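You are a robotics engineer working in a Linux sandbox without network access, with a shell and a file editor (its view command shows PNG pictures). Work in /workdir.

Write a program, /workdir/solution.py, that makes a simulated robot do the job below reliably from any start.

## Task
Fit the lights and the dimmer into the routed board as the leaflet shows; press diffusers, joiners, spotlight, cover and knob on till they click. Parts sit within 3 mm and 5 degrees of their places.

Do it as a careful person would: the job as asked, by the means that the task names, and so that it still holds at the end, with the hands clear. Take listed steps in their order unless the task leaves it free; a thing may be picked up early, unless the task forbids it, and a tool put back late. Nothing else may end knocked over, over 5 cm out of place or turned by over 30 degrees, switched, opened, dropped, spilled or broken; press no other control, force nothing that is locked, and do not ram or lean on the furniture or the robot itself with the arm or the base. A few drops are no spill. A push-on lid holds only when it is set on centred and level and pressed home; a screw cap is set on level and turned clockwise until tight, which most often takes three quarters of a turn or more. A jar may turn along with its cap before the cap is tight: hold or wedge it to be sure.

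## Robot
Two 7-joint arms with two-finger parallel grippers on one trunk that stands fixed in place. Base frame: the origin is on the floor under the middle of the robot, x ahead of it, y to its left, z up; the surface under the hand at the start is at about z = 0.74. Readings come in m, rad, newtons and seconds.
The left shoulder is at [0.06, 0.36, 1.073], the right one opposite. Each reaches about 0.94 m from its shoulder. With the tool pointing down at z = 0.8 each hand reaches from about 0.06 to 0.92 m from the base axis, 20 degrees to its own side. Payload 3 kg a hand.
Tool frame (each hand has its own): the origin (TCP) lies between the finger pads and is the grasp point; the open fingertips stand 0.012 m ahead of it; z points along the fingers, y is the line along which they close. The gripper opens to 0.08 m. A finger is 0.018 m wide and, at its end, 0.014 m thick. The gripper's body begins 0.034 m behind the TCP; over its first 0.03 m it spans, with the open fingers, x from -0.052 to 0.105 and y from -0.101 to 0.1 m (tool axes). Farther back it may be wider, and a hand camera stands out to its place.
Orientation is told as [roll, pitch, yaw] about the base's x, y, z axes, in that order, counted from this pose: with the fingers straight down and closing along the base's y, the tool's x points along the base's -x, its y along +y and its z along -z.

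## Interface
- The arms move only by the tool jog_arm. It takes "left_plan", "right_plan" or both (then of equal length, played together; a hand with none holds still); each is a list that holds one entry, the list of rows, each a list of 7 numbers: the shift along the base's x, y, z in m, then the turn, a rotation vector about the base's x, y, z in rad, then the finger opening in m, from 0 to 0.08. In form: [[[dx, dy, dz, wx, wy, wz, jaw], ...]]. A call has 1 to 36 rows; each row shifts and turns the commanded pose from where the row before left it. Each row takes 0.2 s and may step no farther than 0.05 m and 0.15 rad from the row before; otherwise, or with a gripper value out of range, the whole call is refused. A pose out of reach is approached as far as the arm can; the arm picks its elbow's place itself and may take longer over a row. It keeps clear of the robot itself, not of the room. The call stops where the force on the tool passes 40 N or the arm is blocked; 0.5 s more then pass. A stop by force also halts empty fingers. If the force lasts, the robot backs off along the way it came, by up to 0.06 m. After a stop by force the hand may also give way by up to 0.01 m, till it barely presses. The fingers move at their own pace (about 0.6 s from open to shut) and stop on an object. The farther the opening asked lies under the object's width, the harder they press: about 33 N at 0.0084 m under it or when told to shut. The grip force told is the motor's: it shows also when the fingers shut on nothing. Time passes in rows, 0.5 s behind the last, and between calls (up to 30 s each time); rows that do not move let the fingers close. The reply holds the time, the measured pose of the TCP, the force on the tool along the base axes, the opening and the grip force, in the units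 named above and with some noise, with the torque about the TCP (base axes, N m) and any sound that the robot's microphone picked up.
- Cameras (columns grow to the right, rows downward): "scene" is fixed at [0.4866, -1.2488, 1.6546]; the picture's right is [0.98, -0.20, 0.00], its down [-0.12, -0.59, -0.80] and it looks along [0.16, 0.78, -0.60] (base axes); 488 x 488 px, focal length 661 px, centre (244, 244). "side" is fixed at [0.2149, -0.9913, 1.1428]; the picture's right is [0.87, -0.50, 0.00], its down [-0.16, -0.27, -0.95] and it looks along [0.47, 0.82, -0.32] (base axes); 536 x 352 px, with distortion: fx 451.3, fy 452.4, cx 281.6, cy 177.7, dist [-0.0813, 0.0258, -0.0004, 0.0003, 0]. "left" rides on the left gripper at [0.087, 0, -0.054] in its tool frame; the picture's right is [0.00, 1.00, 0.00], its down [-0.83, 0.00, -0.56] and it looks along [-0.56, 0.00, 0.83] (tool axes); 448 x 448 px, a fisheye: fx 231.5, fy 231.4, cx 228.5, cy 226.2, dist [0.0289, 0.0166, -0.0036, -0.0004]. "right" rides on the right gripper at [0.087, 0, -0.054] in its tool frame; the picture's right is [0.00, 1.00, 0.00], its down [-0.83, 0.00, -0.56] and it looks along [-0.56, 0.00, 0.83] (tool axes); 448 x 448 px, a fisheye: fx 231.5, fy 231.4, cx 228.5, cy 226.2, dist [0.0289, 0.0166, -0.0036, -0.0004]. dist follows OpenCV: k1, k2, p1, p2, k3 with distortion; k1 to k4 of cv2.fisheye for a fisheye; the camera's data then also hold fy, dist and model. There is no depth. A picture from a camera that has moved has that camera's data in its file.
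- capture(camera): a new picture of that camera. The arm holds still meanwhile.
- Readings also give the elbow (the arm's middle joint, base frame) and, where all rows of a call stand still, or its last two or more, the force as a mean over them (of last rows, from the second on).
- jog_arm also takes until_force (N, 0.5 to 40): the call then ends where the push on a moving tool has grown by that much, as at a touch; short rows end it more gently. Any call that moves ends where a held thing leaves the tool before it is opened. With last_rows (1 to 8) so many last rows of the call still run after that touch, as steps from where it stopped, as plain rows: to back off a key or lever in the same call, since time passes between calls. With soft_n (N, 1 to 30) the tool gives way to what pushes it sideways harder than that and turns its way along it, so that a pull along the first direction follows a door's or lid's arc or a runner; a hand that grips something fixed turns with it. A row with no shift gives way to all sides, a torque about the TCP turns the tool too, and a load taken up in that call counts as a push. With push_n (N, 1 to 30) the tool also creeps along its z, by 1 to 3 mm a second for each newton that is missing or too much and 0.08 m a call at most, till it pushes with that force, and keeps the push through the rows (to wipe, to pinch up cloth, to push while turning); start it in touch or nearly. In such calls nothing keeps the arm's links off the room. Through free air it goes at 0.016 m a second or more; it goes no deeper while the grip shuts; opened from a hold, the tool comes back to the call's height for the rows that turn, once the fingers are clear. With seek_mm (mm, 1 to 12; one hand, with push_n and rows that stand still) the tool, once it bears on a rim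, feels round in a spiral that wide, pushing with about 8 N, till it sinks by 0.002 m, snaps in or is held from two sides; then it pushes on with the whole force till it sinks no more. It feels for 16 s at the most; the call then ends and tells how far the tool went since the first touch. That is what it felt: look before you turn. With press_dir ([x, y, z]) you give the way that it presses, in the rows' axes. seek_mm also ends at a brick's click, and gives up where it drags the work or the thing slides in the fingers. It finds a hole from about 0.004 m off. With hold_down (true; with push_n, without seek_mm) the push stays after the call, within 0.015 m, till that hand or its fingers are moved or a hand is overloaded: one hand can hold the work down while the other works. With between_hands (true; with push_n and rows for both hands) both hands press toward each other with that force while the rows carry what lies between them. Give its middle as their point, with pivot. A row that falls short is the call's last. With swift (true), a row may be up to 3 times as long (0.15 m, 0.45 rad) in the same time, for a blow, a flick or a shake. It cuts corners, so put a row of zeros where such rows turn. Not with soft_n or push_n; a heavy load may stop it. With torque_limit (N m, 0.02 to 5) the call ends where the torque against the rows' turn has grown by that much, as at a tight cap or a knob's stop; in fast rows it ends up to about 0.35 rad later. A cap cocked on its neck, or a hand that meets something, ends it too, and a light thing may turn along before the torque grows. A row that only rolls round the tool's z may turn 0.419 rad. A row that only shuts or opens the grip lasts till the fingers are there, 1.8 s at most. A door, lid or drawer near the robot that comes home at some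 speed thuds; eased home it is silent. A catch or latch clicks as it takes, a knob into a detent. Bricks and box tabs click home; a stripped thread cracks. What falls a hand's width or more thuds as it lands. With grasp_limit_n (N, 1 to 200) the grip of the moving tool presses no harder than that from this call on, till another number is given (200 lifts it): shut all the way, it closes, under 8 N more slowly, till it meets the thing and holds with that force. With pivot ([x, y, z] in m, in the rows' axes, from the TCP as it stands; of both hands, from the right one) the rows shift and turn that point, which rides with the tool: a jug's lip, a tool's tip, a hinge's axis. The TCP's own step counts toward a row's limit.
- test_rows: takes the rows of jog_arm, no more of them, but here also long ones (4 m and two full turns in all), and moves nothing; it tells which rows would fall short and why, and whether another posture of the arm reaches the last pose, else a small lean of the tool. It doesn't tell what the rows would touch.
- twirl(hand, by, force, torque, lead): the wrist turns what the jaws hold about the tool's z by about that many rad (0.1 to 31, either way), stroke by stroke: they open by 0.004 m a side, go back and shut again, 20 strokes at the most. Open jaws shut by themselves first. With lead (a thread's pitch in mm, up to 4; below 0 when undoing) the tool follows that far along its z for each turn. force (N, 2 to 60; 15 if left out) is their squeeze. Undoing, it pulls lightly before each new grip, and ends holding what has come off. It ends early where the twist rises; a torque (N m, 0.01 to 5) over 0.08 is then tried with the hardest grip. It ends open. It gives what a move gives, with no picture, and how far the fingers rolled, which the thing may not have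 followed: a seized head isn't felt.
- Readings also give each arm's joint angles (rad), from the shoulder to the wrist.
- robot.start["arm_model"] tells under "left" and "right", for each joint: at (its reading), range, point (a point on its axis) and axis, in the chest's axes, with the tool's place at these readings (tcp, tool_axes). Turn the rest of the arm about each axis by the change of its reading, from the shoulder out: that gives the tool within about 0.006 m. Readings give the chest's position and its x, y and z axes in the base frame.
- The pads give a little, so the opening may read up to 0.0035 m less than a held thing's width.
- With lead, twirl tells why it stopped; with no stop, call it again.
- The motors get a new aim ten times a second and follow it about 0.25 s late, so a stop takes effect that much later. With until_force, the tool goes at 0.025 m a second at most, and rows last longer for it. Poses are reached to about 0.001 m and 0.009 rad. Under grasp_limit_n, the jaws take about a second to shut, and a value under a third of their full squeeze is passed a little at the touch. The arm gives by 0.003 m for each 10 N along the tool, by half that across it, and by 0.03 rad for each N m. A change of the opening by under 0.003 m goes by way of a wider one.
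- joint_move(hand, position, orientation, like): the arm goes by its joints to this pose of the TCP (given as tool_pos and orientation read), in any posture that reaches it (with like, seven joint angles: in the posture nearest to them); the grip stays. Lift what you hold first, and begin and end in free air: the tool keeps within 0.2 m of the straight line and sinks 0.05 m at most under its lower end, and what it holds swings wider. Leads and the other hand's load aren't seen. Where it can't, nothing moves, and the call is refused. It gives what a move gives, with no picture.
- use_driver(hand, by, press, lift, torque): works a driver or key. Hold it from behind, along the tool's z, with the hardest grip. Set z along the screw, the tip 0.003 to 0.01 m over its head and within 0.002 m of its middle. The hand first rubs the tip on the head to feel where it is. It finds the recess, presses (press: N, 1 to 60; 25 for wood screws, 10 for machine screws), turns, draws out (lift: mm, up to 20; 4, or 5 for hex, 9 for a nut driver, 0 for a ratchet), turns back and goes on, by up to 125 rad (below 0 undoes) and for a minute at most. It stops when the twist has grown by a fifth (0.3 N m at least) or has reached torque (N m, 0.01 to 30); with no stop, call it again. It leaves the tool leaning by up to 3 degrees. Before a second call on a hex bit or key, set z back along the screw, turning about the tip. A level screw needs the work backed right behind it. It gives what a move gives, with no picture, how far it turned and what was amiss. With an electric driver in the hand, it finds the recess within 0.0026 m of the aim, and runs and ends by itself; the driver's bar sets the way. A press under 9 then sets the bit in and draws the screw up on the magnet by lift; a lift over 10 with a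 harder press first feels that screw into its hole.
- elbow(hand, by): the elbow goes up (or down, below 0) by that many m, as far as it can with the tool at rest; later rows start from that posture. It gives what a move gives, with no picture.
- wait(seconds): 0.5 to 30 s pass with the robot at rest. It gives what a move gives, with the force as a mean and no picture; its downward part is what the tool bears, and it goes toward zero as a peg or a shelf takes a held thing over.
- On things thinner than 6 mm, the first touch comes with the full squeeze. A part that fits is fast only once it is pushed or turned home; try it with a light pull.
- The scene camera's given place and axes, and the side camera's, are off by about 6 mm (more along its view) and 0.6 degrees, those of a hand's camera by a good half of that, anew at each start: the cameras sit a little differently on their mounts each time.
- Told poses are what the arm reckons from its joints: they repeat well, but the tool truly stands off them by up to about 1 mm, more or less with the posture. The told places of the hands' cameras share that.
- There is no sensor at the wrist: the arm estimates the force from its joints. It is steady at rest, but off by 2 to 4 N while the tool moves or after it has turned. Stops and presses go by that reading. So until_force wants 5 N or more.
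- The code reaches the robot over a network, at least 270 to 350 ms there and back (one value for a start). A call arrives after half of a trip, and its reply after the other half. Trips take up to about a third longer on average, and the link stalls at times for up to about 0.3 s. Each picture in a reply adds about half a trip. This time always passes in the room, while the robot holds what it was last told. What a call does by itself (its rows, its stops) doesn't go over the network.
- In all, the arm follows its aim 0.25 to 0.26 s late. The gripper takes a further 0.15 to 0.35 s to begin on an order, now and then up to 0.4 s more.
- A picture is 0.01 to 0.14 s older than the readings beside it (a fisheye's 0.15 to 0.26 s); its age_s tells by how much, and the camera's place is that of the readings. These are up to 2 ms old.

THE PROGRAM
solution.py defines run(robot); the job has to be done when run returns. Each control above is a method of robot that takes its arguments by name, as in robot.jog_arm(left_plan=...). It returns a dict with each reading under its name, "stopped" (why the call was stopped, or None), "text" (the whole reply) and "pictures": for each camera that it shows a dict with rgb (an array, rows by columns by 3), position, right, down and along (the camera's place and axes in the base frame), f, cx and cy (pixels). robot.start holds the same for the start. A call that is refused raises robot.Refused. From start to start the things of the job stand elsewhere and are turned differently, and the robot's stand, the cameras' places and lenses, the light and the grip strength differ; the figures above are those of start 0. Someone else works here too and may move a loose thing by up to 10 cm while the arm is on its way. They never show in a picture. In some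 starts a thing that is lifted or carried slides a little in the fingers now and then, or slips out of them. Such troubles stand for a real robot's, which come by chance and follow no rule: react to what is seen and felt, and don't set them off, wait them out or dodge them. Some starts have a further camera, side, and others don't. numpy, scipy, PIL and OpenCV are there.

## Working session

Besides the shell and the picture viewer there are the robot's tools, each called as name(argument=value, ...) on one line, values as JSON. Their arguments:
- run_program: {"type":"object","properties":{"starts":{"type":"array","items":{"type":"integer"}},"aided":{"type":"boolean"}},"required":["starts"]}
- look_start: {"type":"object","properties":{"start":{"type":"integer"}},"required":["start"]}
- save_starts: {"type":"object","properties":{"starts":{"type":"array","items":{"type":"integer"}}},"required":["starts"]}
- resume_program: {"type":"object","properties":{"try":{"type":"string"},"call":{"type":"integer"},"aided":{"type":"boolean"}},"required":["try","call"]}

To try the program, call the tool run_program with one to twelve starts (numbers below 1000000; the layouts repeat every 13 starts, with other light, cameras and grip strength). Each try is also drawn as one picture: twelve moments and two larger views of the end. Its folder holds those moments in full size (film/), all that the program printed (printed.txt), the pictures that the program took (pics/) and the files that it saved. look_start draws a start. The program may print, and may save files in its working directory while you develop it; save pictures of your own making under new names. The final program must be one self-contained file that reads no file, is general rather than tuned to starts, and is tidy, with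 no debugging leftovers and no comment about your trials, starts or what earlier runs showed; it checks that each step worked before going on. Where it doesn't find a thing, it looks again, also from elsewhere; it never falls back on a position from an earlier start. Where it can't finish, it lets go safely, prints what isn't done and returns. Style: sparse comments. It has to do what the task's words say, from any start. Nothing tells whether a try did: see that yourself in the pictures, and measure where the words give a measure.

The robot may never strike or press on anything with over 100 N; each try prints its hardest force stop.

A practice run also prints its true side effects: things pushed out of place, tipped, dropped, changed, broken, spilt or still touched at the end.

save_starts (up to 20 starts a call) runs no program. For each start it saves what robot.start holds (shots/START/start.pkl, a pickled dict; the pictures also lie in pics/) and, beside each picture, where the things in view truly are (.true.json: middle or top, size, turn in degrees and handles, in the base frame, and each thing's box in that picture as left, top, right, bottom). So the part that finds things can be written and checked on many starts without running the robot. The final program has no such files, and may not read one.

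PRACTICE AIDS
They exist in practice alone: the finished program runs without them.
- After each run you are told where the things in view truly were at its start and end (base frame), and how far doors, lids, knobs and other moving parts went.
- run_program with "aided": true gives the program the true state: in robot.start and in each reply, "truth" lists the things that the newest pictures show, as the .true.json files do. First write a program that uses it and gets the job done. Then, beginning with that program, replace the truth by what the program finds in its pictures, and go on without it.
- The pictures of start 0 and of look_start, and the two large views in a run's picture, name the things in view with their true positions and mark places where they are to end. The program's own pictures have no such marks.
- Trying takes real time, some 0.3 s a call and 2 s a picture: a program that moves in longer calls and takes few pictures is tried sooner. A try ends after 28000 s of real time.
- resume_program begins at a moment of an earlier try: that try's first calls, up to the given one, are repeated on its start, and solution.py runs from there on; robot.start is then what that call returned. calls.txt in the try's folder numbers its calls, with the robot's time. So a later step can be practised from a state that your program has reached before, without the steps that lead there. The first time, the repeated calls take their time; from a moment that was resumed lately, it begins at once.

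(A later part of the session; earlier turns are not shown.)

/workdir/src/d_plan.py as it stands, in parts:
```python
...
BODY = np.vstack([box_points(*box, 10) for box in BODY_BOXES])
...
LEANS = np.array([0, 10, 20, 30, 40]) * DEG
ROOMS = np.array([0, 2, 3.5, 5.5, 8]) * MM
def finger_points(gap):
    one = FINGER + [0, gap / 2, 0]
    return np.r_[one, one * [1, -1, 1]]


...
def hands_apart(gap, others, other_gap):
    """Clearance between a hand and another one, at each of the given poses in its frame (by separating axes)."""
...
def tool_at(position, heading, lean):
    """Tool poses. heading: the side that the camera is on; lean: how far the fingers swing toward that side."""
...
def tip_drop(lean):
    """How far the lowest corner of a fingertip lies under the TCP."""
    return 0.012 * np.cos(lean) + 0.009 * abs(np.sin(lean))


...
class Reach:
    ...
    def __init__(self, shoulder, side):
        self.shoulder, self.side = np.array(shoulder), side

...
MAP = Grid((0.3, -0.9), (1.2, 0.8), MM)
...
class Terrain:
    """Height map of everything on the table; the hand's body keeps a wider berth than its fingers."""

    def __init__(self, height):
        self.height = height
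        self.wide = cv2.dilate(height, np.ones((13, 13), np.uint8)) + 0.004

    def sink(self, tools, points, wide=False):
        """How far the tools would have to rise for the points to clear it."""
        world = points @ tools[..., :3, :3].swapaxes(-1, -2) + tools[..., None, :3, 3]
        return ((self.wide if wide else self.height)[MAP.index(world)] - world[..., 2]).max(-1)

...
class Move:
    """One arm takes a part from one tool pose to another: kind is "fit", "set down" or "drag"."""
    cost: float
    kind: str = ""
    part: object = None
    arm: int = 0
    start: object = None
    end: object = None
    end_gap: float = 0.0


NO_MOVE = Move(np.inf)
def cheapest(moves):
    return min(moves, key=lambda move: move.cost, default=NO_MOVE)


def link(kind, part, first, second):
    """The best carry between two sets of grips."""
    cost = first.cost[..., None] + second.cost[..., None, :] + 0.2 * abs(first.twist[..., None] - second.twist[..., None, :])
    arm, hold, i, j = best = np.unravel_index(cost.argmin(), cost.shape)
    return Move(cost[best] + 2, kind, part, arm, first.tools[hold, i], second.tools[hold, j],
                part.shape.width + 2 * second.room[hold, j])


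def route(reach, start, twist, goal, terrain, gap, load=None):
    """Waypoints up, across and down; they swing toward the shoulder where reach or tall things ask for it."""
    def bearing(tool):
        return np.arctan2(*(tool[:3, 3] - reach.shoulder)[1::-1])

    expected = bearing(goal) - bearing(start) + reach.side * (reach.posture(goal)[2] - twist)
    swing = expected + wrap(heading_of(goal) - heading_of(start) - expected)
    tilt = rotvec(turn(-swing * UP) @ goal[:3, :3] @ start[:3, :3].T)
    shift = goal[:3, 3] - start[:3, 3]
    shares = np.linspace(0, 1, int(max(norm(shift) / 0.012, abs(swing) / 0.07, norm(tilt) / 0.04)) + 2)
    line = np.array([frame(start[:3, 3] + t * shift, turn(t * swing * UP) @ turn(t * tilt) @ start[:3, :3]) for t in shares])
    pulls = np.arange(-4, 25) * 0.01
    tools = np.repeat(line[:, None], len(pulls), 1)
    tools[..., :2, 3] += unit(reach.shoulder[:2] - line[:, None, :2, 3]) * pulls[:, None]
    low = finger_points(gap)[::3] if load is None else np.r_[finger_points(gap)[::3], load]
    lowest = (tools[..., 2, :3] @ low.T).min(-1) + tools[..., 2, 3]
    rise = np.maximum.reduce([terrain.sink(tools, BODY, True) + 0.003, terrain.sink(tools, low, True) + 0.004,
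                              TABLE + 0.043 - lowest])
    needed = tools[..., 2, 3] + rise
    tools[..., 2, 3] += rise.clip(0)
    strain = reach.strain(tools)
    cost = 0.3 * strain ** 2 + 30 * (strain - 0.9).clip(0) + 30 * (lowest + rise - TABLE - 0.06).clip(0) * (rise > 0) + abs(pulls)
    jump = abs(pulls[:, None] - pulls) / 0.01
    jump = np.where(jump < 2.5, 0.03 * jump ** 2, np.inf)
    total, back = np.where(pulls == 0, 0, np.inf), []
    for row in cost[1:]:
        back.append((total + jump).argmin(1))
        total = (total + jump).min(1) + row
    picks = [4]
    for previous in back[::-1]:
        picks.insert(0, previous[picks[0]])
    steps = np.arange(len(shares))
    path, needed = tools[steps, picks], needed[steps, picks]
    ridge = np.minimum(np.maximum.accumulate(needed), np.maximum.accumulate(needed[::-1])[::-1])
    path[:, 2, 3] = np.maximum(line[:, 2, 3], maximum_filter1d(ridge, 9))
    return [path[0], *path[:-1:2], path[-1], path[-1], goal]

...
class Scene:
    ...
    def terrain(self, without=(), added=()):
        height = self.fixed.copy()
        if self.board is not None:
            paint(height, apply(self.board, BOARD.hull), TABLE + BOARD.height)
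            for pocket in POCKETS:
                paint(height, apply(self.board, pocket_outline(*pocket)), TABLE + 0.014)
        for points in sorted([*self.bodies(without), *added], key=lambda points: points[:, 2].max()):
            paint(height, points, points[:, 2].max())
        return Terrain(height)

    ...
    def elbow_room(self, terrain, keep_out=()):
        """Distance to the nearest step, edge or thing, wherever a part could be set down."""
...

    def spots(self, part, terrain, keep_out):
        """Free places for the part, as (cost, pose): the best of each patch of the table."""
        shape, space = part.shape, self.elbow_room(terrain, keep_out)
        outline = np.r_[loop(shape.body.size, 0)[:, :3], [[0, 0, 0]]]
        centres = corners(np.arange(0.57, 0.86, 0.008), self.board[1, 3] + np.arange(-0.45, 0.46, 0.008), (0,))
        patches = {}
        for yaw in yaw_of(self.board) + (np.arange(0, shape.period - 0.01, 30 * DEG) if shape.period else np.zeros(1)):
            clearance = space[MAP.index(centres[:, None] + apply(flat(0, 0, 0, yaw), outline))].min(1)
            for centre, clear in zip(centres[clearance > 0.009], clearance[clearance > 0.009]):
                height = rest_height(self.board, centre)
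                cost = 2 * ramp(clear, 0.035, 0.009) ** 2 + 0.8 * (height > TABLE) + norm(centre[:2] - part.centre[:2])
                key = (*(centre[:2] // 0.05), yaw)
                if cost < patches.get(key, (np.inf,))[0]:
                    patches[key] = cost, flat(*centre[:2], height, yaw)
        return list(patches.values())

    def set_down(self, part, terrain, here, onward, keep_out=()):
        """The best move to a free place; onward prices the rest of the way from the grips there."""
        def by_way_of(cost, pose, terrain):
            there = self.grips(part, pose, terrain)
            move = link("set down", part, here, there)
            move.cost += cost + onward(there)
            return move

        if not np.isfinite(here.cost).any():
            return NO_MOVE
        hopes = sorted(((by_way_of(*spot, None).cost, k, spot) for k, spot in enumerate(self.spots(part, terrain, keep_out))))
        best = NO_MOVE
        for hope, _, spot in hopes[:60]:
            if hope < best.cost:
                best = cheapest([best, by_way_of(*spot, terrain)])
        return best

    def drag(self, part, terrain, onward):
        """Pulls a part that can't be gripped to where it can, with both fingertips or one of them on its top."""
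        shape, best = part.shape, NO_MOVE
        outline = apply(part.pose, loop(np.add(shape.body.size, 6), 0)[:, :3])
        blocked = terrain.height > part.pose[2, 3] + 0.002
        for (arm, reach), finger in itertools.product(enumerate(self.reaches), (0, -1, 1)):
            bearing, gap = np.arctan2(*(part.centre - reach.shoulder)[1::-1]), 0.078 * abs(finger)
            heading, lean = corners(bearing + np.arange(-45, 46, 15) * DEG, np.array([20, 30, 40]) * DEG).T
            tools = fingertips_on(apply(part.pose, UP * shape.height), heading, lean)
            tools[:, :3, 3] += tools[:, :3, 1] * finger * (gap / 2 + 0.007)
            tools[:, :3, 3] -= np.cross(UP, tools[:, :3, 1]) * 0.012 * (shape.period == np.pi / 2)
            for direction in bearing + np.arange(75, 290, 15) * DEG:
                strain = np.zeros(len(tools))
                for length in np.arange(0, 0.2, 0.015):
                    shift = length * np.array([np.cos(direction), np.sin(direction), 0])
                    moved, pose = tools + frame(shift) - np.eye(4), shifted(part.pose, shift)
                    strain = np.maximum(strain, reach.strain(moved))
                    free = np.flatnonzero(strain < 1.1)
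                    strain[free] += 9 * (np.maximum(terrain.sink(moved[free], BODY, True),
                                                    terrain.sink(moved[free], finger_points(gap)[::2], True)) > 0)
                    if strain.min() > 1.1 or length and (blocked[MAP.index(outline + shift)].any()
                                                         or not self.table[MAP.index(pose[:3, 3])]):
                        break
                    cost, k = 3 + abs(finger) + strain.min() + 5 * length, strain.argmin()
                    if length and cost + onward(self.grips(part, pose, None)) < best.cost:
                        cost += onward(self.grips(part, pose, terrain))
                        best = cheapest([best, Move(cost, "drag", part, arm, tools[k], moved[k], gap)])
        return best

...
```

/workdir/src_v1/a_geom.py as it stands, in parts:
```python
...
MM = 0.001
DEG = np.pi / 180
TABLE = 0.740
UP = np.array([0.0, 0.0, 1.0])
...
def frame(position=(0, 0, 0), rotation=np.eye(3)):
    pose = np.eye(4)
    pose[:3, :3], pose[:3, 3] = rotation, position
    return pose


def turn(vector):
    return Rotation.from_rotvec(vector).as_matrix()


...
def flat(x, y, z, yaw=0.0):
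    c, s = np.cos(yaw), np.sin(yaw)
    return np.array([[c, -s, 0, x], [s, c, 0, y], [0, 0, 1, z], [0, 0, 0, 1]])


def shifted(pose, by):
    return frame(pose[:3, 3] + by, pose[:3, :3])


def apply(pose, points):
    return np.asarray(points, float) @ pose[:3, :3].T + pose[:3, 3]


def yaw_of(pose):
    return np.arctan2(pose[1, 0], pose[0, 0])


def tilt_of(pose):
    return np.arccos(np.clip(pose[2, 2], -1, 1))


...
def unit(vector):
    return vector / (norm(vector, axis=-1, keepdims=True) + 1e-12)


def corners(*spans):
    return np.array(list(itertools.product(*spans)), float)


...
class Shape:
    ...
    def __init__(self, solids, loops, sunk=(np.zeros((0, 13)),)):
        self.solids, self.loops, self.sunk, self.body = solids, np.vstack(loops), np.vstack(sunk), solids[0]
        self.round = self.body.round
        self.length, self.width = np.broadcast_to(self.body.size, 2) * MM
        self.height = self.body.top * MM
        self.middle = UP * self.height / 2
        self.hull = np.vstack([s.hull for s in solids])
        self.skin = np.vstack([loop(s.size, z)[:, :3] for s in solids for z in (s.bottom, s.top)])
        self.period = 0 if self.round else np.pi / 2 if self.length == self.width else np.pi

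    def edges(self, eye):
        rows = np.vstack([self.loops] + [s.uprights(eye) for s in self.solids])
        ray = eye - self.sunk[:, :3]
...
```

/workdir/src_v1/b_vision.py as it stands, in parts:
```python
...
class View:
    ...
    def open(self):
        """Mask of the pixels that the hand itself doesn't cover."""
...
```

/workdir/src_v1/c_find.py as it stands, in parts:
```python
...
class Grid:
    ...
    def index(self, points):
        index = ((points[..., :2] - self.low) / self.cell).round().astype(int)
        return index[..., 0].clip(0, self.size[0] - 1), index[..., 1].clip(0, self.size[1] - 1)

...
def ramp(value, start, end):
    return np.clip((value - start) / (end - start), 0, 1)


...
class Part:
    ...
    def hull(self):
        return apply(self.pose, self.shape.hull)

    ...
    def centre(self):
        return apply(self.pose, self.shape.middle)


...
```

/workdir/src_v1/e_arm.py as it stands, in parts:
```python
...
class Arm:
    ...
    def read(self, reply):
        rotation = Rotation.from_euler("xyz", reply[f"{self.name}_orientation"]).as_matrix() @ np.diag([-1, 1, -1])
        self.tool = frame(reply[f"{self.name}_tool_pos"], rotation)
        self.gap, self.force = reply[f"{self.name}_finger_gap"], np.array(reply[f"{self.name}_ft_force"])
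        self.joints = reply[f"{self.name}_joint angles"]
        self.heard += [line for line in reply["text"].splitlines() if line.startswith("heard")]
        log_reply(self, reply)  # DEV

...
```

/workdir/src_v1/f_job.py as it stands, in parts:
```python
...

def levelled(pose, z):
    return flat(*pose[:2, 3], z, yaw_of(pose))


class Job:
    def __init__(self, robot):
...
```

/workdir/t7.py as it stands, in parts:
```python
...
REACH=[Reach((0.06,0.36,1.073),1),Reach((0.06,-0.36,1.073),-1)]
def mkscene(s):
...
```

```bash
cd /workdir && python - <<'E'
p='src/a_geom.py'; s=open(p).read()
s=s.replace('''def apply(pose, points):''','''def backed(tool, by):
    return shifted(tool, -by * tool[:3, 2])


def levelled(pose, z):
    return flat(*pose[:2, 3], z, yaw_of(pose))


def apply(pose, points):''',1)
s=s.replace('''def corners(*spans):''','''def swing(start, end):
    """The shortest turn from one direction to another, as a rotation vector."""
    axis = np.cross(start, end)
    return unit(axis) * np.arctan2(norm(axis), np.dot(start, end))


def corners(*spans):''',1)
s=s.replace('''        self.period = 0 if self.round else np.pi / 2 if self.length == self.width else np.pi
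''','''        self.period = 0 if self.round else np.pi / 2 if self.length == self.width else np.pi
        self.slim = self.period == np.pi
        self.tipping = np.arctan2(self.hull[self.hull[:, 2] == 0, 1].max(), self.height / 2)
''',1)
open(p,'w').write(s)

p='src/f_job.py'; s=open(p).read()
s=s.replace('''def levelled(pose, z):
    return flat(*pose[:2, 3], z, yaw_of(pose))


''','')
open(p,'w').write(s)

p='src/d_plan.py'; s=open(p).read()
s=s.replace("swing = expected +","spin = expected +").replace("turn(-swing * UP)","turn(-spin * UP)").replace("abs(swing) / 0.07","abs(spin) / 0.07").replace("turn(t * swing * UP)","turn(t * spin * UP)")
s=s.replace('''    """One arm takes a part from one tool pose to another: kind is "fit", "set down" or "drag"."""''','''    """One arm takes a part from one tool pose to another: kind is "fit", "set down", "stand up" or "drag"."""''')
s=s.replace('''    end_gap: float = 0.0
''','''    width: float = 0.0
    end_gap: float = 0.0
''')
s=s.replace('''first.tools[hold, i], second.tools[hold, j],
                part.shape.width + 2 * second.room[hold, j])
''','''first.tools[hold, i], second.tools[hold, j],
                part.shape.width, part.shape.width + 2 * second.room[hold, j])


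def closing_lines(shape, pose):
    """The directions along which the fingers can close on a part, however it lies."""
    x, y, z = pose[:3, :3].T
    if shape.round:
        level = unit(np.cross(UP, z) + 1e-6 * x)
        return [line for line in turn(np.outer(np.arange(12) * 15 * DEG, z)) @ level if abs(line[2]) < 0.25]
    lines = [line for line in ([y, z] if shape.slim else [y]) if abs(line[2]) < 0.45]
    if shape.slim and not lines:
        lines = [unit(np.cross(UP, x))]
    return lines + [x] * int(shape.length < 0.07 and abs(x[2]) < 0.45)


def grip_offsets(shape):
    return np.linspace(-1, 1, 5) * min(0.045, shape.length / 2 - 0.01) if shape.slim else np.zeros(1)


def free_grips(part, reaches, terrain, with_part):
    """The ways to pick up a part that needn't stand upright, as moves without an end."""
    shape, pose = part.shape, part.pose
    depths = [(-6, 0), (-3, 0.1)] + [(0, 0.8), (3, 2)] * int(not shape.round or abs(pose[2, 2]) > 0.7)
    for line, sign in itertools.product(closing_lines(shape, pose), (1, -1)):
        heading, slope = np.arctan2(sign * line[0], -sign * line[1]), np.arcsin(sign * line[2])
        roll = turn(flat(0, 0, 0, heading)[:3, 0] * -np.clip(slope, -15 * DEG, 15 * DEG))
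        width = np.ptp(apply(pose, shape.body.hull) @ line)
        offsets = grip_offsets(shape) if width < shape.length / 2 else [0]
        for lean, offset in corners(np.array([-20, -10, 0, 15, 30, 40]) * DEG, offsets):
            middle = apply(pose, shape.middle + [offset, 0, 0]) + UP * tip_drop(lean)
            tools = np.array([frame(middle + UP * z * MM, roll @ tool_at(middle, heading, lean)[:3, :3]) for z, _ in depths])
            room = np.where(with_part.sink(tools, BODY, True) < 0, terrain.room(tools, width), -1)
            costs = [cost + (1 - r / ROOMS[-1]) ** 2 * 1.5 + (r < ROOMS[2]) * 3 if r >= ROOMS[1] else np.inf
                     for r, (_, cost) in zip(room, depths)]
            tool, cost = tools[np.argmin(costs)], min(costs) + 3 * abs(slope) + 10 * abs(offset) + 0.5 * abs(lean)
            for arm, reach in enumerate(reaches):
                if np.isfinite(cost) and reach.strain(tool) <= 1:
                    yield Move(2 + cost + reach.strain(tool) ** 2, "stand up", part, arm, tool, width=width)


def stance(shape, tool, hold, gap):
    """The most upright pose in which the hand can put the held part on a table, if it would then stand up."""
    pose = tool @ hold
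    righted = turn(swing(pose[:3, 2], UP)) @ pose[:3, :3]
    axis = righted.T @ unit(swing(UP, pose[:3, 2]))
    for tilt in np.arange(0, 0.72 * shape.tipping, 3 * DEG):
        rest = frame(rotation=turn(axis * tilt))
        rest[:3, 3] = -np.r_[apply(rest, shape.middle)[:2], apply(rest, shape.hull)[:, 2].min()]
        hand = rest @ inv(hold)
        if (hand[2, 2] < -np.cos(42 * DEG) and apply(hand, BODY)[:, 2].min() > 0.0055
                and apply(hand, finger_points(gap + 0.007))[:, 2].min() > 0.001):
            return rest
    return None


def best_take(part, hold, gap):
    """The cost and the pose, in the part's frame, of the other hand's best upright grip on a held part."""
    shape = part.shape
    heading, lean, offset = corners(np.arange(0, 2 * np.pi - 0.01, shape.period or 15 * DEG), LEANS, grip_offsets(shape)).T
    takes = tool_at(np.c_[offset, 0 * offset, max(part.tip, 0.006) + tip_drop(lean)], heading, lean)
    ways = [frame(UP * first) @ hold @ takes @ frame(-UP * second)
            for first, second in ((0, 0), (0.02, 0), (0.045, 0), (0, 0.02), (0, 0.045))]
    apart = np.min([hands_apart(gap + 0.008, way, shape.width + 0.008) for way in ways], 0)
    cost = np.where(apart < 0.004, np.inf, 3 * ramp(apart, 0.015, 0.004) + 0.5 * lean + 5 * abs(offset)) + ways[0][:, 2, 2] + 1
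    return cost.min(), takes[cost.argmin()]


def waiting_pose(tool):
    """Where a hand stands, fingers down, before it turns toward the other one."""
    return frame(backed(tool, 0.16)[:3, 3], turn(swing(tool[:3, 2], -UP)) @ tool[:3, :3])


def meeting(reaches, between):
    """Poses of the left and the right tool for a hand-over; between: the right one in the left one's frame."""
    def cost(tools):
        return sum(reach.strain(tool) ** 2 + 2 * reach.strain(waiting_pose(tool)) ** 2 + 3 * tool[2, 2] - tool[0, 2]
                   for reach, tool in zip(reaches, tools))

    facing = turn(swing(unit(UP - between[:3, 2] + 1e-4), [0, -1, 0]))
    lefts = [frame((0.66, 0, TABLE + 0.21), turn([0, roll, 0]) @ facing) for roll in np.arange(24) * 15 * DEG]
    return min(((left, left @ between) for left in lefts), key=cost)
''')
s=s.replace('''    def __init__(self, height):
        self.height = height
''','''    def __init__(self, height, table):
        self.height, self.table = height, table
''').replace("return Terrain(height)","return Terrain(height, self.table)")
s=s.replace('''    jump = abs(pulls[:, None]''','''    if load is not None:
        cost += 0.5 * ~terrain.table[MAP.index(tools[..., :3, 3] - [0.04, 0, 0])]
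    jump = abs(pulls[:, None]''')
s=s.replace('''    def spots(self, part, terrain, keep_out):
        """Free places for the part, as (cost, pose): the best of each patch of the table."""
        shape, space = part.shape, self.elbow_room(terrain, keep_out)''','''    def spots(self, shape, near, terrain, keep_out=()):
        """Free places for a part, as (cost, pose): the best of each patch of the table."""
        space = self.elbow_room(terrain, keep_out)''').replace("norm(centre[:2] - part.centre[:2])","norm(centre[:2] - near[:2])")
s=s.replace('''        hopes = sorted(((by_way_of(*spot, None).cost, k, spot) for k, spot in enumerate(self.spots(part, terrain, keep_out))))
''','''        spots = self.spots(part.shape, part.centre, terrain, keep_out)
        hopes = sorted((by_way_of(*spot, None).cost, k, spot) for k, spot in enumerate(spots))
''')
s=s.replace('''    def drag(self, part, terrain, onward):''','''    def resting_place(self, part, reach, rest, hold, gap, near):
        """Where to put down a held part that is to rest that way: its pose there, and how far the fingers may open."""
        terrain, shape = self.terrain([part]), part.shape
        turns = [flat(0, 0, 0, yaw) @ rest for yaw in np.arange(0, 2 * np.pi - 0.01, shape.period or 30 * DEG)]
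        costs, poses = zip(*((cost, spot @ turned) for cost, spot in self.spots(shape, near, terrain) for turned in turns))
        tools = np.array(poses) @ inv(hold)
        strain = reach.strain(tools)
        cost = np.array(costs) + 2 * strain ** 2 + 20 * (strain > 1) + 10 * (0.64 - tools[:, 0, 3]).clip(0)
        best = np.argsort(cost)[:400]
        room = terrain.room(tools[best], gap)
        pick = np.argmin(cost[best] + (1 - room / ROOMS[-1]) ** 2 * 3 + 10 * (room < 0))
        return poses[best[pick]], gap + 2 * max(room[pick] - 0.001, 0.002)

    def stand_up(self, part, terrain):
        """The best grip from which one hand, or the two together, can put the part down upright."""
        best = NO_MOVE
        for move in sorted(free_grips(part, self.reaches, terrain, self.terrain()), key=lambda move: move.cost):
            hold = inv(move.start) @ part.pose
            rest = stance(part.shape, move.start, hold, move.width) if move.cost < best.cost else None
            if rest is not None:
                move.cost += 2 * tilt_of(rest) / part.shape.tipping
            elif move.cost + 3 < best.cost:
                move.cost += 3 + best_take(part, hold, move.width)[0]
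            else:
                continue
            best = cheapest([best, move])
        return best

    def drag(self, part, terrain, onward):''')
s=s.replace('''Move(cost, "drag", part, arm, tools[k], moved[k], gap)''','''Move(cost, "drag", part, arm, tools[k], moved[k], part.shape.width, gap)''')
open(p,'w').write(s)
E
cat > t11.py <<'E'
from t7 import *
sc=mkscene(13)
for name in ['long light bar','medium light bar','short light bar','long diffuser','medium diffuser','short diffuser','joiner','spotlight','dimmer module','dimmer cover','dimmer knob']:
    p=[q for q in sc.parts if q.name==name][0]; keep=p.pose
    for roll in ([20,48,90,180] if 'diff' in name else [20,90,141] if 'module' in name else [20,90,180]):
      out=[]
      for yaw in (0,90,200):
        R=flat(0,0,0,yaw*DEG)@frame(rotation=turn([roll*DEG,0,0]))
        R[:3,3]=np.r_[0.66,-0.12,0.764]-np.r_[apply(R,p.shape.middle)[:2],apply(R,p.shape.hull)[:,2].min()]
        R[0,3]+=0.1; p.pose=R
        t0=time.time(); m=sc.stand_up(p,sc.terrain([p]))
        if m.part is None: out.append('FAIL'); continue
        hold=inv(m.start)@p.pose; r=stance(p.shape,m.start,hold,m.width)
        if r is not None: d='rest %.0f'%(tilt_of(r)/DEG)
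        else:
            c,take=best_take(p,hold,m.width); b=hold@take
            T=meeting(REACH,b if m.arm==0 else inv(b))
            d='hand %.1f ang %.0f st %s'%(c,np.arccos(b[2,2])/DEG,np.array([[r.strain(t),r.strain(waiting_pose(t))] for r,t in zip(REACH,T)]).max().round(1))
        out.append('c%.1f w%.0f %s %.1fs'%(m.cost,m.width*1e3,d,time.time()-t0))
      print(name,roll,' | '.join(out))
    p.pose=keep
E
python t11.py
```

```text
long light bar 20 c3.3 w18 rest 0 0.1s | c3.7 w18 rest 0 0.0s | c3.3 w18 rest 0 0.0s
long light bar 90 c6.4 w16 hand 1.3 ang 93 st 0.1 0.2s | c6.4 w16 hand 1.3 ang 93 st 0.1 0.2s | c6.4 w16 hand 1.3 ang 93 st 0.0 0.2s
long light bar 180 c5.2 w18 hand 0.2 ang 180 st 0.0 0.1s | c5.2 w18 hand 0.2 ang 180 st 0.0 0.1s | c5.2 w18 hand 0.2 ang 180 st 0.0 0.1s
medium light bar 20 c3.3 w18 rest 0 0.0s | c3.6 w18 rest 0 0.0s | c3.3 w18 rest 0 0.0s
medium light bar 90 c6.4 w16 hand 1.3 ang 95 st 0.2 0.2s | c6.4 w16 hand 1.3 ang 95 st 0.4 0.2s | c6.4 w16 hand 1.3 ang 95 st 0.4 0.2s
medium light bar 180 c5.2 w18 hand 0.2 ang 180 st 0.0 0.1s | c5.2 w18 hand 0.2 ang 180 st 0.0 0.1s | c5.2 w18 hand 0.2 ang 180 st 0.0 0.1s
short light bar 20 c2.1 w66 rest 0 0.0s | c2.3 w66 rest 3 0.0s | c2.1 w66 rest 0 0.0s
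short light bar 90 c3.5 w66 rest 33 0.1s | c6.5 w16 hand 1.1 ang 93 st 0.1 0.2s | c3.6 w66 rest 33 0.1s
short light bar 180 c5.0 w66 hand 0.0 ang 180 st 0.0 0.1s | c5.0 w66 hand 0.0 ang 180 st 0.0 0.1s | c5.0 w66 hand 0.0 ang 180 st 0.0 0.1s
long diffuser 20 c3.7 w18 rest 0 0.0s | c4.2 w18 rest 0 0.0s | c3.7 w18 rest 0 0.0s
long diffuser 48 c7.2 w18 hand 1.4 ang 91 st 0.7 0.2s | c7.2 w18 hand 1.4 ang 91 st 0.7 0.2s | c7.5 w18 hand 1.4 ang 91 st 0.8 0.2s
long diffuser 90 c6.4 w9 hand 1.3 ang 93 st 0.1 0.2s | c6.4 w8 hand 1.3 ang 93 st 0.1 0.2s | c6.4 w9 hand 1.3 ang 93 st 0.0 0.2s
long diffuser 180 c5.2 w18 hand 0.2 ang 180 st 0.0 0.1s | c5.2 w18 hand 0.2 ang 180 st 0.0 0.1s | c5.2 w18 hand 0.2 ang 180 st 0.0 0.1s
medium diffuser 20 c3.8 w18 rest 0 0.0s | c4.2 w18 rest 0 0.0s | c3.6 w18 rest 0 0.0s
medium diffuser 48 c7.3 w18 hand 1.5 ang 91 st 0.7 0.2s | c7.3 w18 hand 1.5 ang 91 st 0.7 0.2s | c7.4 w18 hand 1.8 ang 75 st 0.2 0.2s
medium diffuser 90 c6.4 w9 hand 1.3 ang 95 st 0.2 0.2s | c6.4 w8 hand 1.3 ang 95 st 0.4 0.2s | c6.4 w9 hand 1.3 ang 95 st 0.4 0.2s
medium diffuser 180 c5.2 w18 hand 0.2 ang 180 st 0.0 0.1s | c5.2 w18 hand 0.2 ang 180 st 0.0 0.1s | c5.2 w18 hand 0.2 ang 180 st 0.0 0.1s
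short diffuser 20 c2.2 w66 rest 0 0.0s | c2.5 w66 rest 3 0.0s | c2.1 w66 rest 0 0.0s
short diffuser 48 c2.5 w66 rest 3 0.1s | c3.4 w66 rest 24 0.1s | c2.5 w66 rest 3 0.1s
short diffuser 90 c6.5 w9 hand 1.1 ang 93 st 0.1 0.2s | c6.4 w66 hand 1.3 ang 105 st 0.0 0.2s | c6.4 w66 hand 1.3 ang 105 st 0.0 0.2s
short diffuser 180 c5.0 w66 hand 0.0 ang 180 st 0.0 0.1s | c5.0 w66 hand 0.0 ang 180 st 0.0 0.1s | c5.0 w66 hand 0.0 ang 180 st 0.0 0.1s
joiner 20 c2.0 w30 rest 0 0.1s | c2.0 w30 rest 0 0.1s | c2.0 w30 rest 0 0.1s
joiner 90 c3.2 w30 rest 24 0.0s | c7.2 w30 hand 2.0 ang 110 st 0.1 0.1s | c3.2 w30 rest 24 0.1s
joiner 180 c5.9 w30 hand 0.7 ang 139 st 0.0 0.8s | c5.9 w30 hand 0.7 ang 139 st 0.0 0.8s | c5.9 w30 hand 0.7 ang 139 st 0.0 0.8s
spotlight 20 c2.0 w55 rest 0 0.1s | c2.0 w55 rest 0 0.1s | c2.0 w55 rest 0 0.0s
spotlight 90 c3.0 w55 rest 21 0.0s | c3.5 w55 rest 39 0.0s | c3.0 w55 rest 21 0.0s
spotlight 180 c5.0 w55 hand 0.0 ang 180 st 0.0 0.1s | c5.0 w55 hand 0.0 ang 180 st 0.0 0.1s | c5.0 w55 hand 0.0 ang 180 st 0.0 0.1s
dimmer module 20 c2.0 w44 rest 0 0.0s | c2.0 w44 rest 0 0.0s | c2.0 w44 rest 0 0.0s
dimmer module 90 c3.1 w44 rest 24 0.0s | c3.5 w44 rest 39 0.0s | c3.1 w44 rest 24 0.0s
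dimmer module 141 c5.2 w44 hand 0.2 ang 141 st 0.2 0.0s | c5.2 w44 hand 0.1 ang 151 st 0.0 0.0s | c5.2 w44 hand 0.1 ang 151 st 0.0 0.0s
dimmer cover 20 c2.1 w53 rest 0 0.0s | c2.2 w53 rest 6 0.0s | c2.1 w53 rest 0 0.0s
dimmer cover 90 c3.0 w53 rest 30 0.0s | c3.3 w53 rest 39 0.0s | c3.0 w53 rest 30 0.0s
dimmer cover 180 c5.0 w53 hand 0.0 ang 180 st 0.0 0.0s | c5.0 w53 hand 0.0 ang 180 st 0.0 0.0s | c5.0 w53 hand 0.0 ang 180 st 0.0 0.0s
dimmer knob 20 c2.1 w28 rest 0 0.1s | c2.1 w28 rest 3 0.1s | c2.1 w28 rest 0 0.0s
dimmer knob 90 c3.2 w28 rest 24 0.0s | c3.7 w28 rest 39 0.0s | c3.2 w28 rest 24 0.0s
dimmer knob 180 c6.5 w28 hand 1.4 ang 166 st 0.0 0.9s | c6.5 w28 hand 1.4 ang 166 st 0.0 0.9s | c6.5 w28 hand 1.4 ang 166 st 0.0 0.9s
```

```bash
cd /workdir && grep -rn "pop" runs/*/printed.txt | cut -c1-200 | head; grep -B12 -A6 "pop" runs/012*/printed.txt | cut -c1-170; grep -h -o "heard[^']*" runs/*/printed.txt | sort | uniq -c
```

```text
runs/007_start7/printed.txt:230:     z 0.8053 xy [0.9 1. ] F [-4.1 -3.7 18.9] ['heard: pop']
      1 heard: pop
     42 heard: snap
```

```bash
cd /workdir && sed -n 195,240p runs/007_start7/printed.txt | cut -c1-170; ls runs
```

```text
     z 0.7831 xy [0.7 0.2] F [-1.3 -1.8 14.8] []
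     z 0.7831 xy [0.8 0.3] F [-2.2 -2.5 16.6] []
     z 0.7831 xy [0.8 0.4] F [-0.8 -3.  18.1] []
snap dimmer cover after drift [0.4 0.4 0.1] err [0.4 0.4 0.1] [-177.39   12.09    0.11] [0.34, 1.044, 0.424, 1.164, -0.621, 0.874, -2.274]
[{'name': 'dimmer cover', 'centre': [0.718, 0.086, 0.772], 'size': [0.053, 0.053, 0.015], 'yaw': 93.0, 'tilt': 0, 'foot_top_z': [0.764, 0.779]}] [{'name': 'routed board',
===== dimmer knob
[([-0.6, 0.0, 0.3], [-4.0, -2.0, 3.0]), ([-0.6, -0.1, 0.0], [-4.0, -2.0, 3.0]), ([0.3, 0.0, -0.6], [5.0, 2.0, -5.0]), ([0.3, -0.1, -0.5], [5.0, 2.0, -5.0])]
grip 453.1 p [ 0.8499 -0.432   0.761 ] err [-0.1  0.  -0.6] [179.91  11.8   -0.23] F [ 1.9 -3.1 -6.4] T [0.12, 0.05, 0.68] gap 0.0266 37.0 q [-0.358, 1.178, 0.398, 1.14, 
snap dimmer knob grip drift [0. 0. 0.] err [-0.1  0.  -0.6] [179.91  11.8   -0.23] [-0.358, 1.178, 0.398, 1.14, -0.499, 0.705, -3.016]
snap dimmer knob over drift [ 0.8 -1.8  1.7] err [ 0.8 -1.8  1.7] [-179.11   12.03   -0.17] [-0.049, 0.883, 0.412, 1.494, -0.578, 0.672, -2.536]
[([-1.9, 2.2, -2.7], [-3.0, 0.0, 24.0]), ([0.1, 0.1, 0.0], [-4.0, -1.0, 1.0]), ([0.1, 0.1, 0.0], [4.0, -3.0, 1.0]), ([0.3, -0.3, 0.1], [-0.0, 4.0, 1.0])]
snap dimmer knob hover drift [ 0.   0.  -0.1] err [-0.3  0.3 -0.2] [-177.73   12.2     0.  ] [0.361, 1.079, 0.393, 1.15, -0.613, 0.841, -2.269]
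  tcp z with bottom at board top 0.7856
     z 0.8154 xy [-0.2  0.3] F [-0.1  0.2 -0.1] []
     z 0.8147 xy [-0.2  0.5] F [-0.1  0.9  0.2] []
     z 0.8135 xy [-0.2  0.2] F [0.1 1.  0.2] []
     z 0.8124 xy [0.  0.5] F [-0.4  0.4 -0.4] []
     z 0.8115 xy [-0.2  0.5] F [-0.2  0.3 -0.1] []
     z 0.8105 xy [-0.1  0.2] F [ 0.8 -0.3  0.2] []
     z 0.8096 xy [0.  0.3] F [ 1.1  0.5 -0.2] []
     z 0.8087 xy [0.  0.4] F [ 1.5 -0.6  0.4] []
     z 0.8078 xy [-0.2  0.3] F [0.  0.6 0.3] []
     z 0.8063 xy [0.1 0.2] F [0.4 0.1 0.8] []
     z 0.8058 xy [0.1 0.2] F [0.  0.8 2. ] []
     z 0.8056 xy [0.2 0.2] F [0.  1.2 3.2] []
     z 0.8056 xy [0.3 0.3] F [-0.7  0.3  5.1] []
     z 0.8055 xy [0.4 0.4] F [-1.2  0.1  7. ] []
     z 0.8054 xy [0.7 0.6] F [-1.9 -0.5  8.5] []
     z 0.8054 xy [0.7 0.6] F [-1.6  0.7  9.3] []
     z 0.8053 xy [0.7 0.6] F [-2.2  0.1 10.6] []
     z 0.8055 xy [0.8 0.8] F [-3.1 -0.5 12.1] []
     z 0.8055 xy [0.8 0.9] F [-3.8 -1.2 13.7] []
     z 0.8054 xy [0.9 0.9] F [-4.8 -1.9 14.9] []
     z 0.8054 xy [0.9 0.9] F [-5.1 -2.7 16.6] []
     z 0.8054 xy [0.9 1. ] F [-3.4 -3.3 17.3] []
     z 0.8053 xy [0.9 1. ] F [-4.1 -3.7 18.9] ['heard: pop']
     z 0.8053 xy [1.  1.1] F [-5.  -4.1 20.3] []
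     z 0.8053 xy [1.  1.1] F [-5.7 -4.5 22.3] []
     z 0.8052 xy [1.  1.1] F [-6.9 -5.1 23.8] []
snap dimmer knob after drift [ 0.  -0.1  0.2] err [ 0.  -0.1  0.2] [-177.73   12.03    0.11] [0.354, 1.047, 0.403, 1.159, -0.6, 0.869, -2.278]
[{'name': 'dimmer knob', 'centre': [0.887, -0.282, 0.749], 'size': [0.028, 0.028, 0.018], 'yaw': -18.0, 'tilt': 180, 'foot_top_z': [0.74, 0.758]}] [{'name': 'routed board
002_start0
003_start0
004_start7
005_start7
006_start0
007_start7
008_start13
008_start14
008_start15
008_start16
008_start17
008_start18
008_start19
009_start20
009_start21
009_start22
009_start23
009_start24
009_start25
010_start34
011_start34
012_start11
013_start11
014_start26
014_start28
014_start29
014_start30
```

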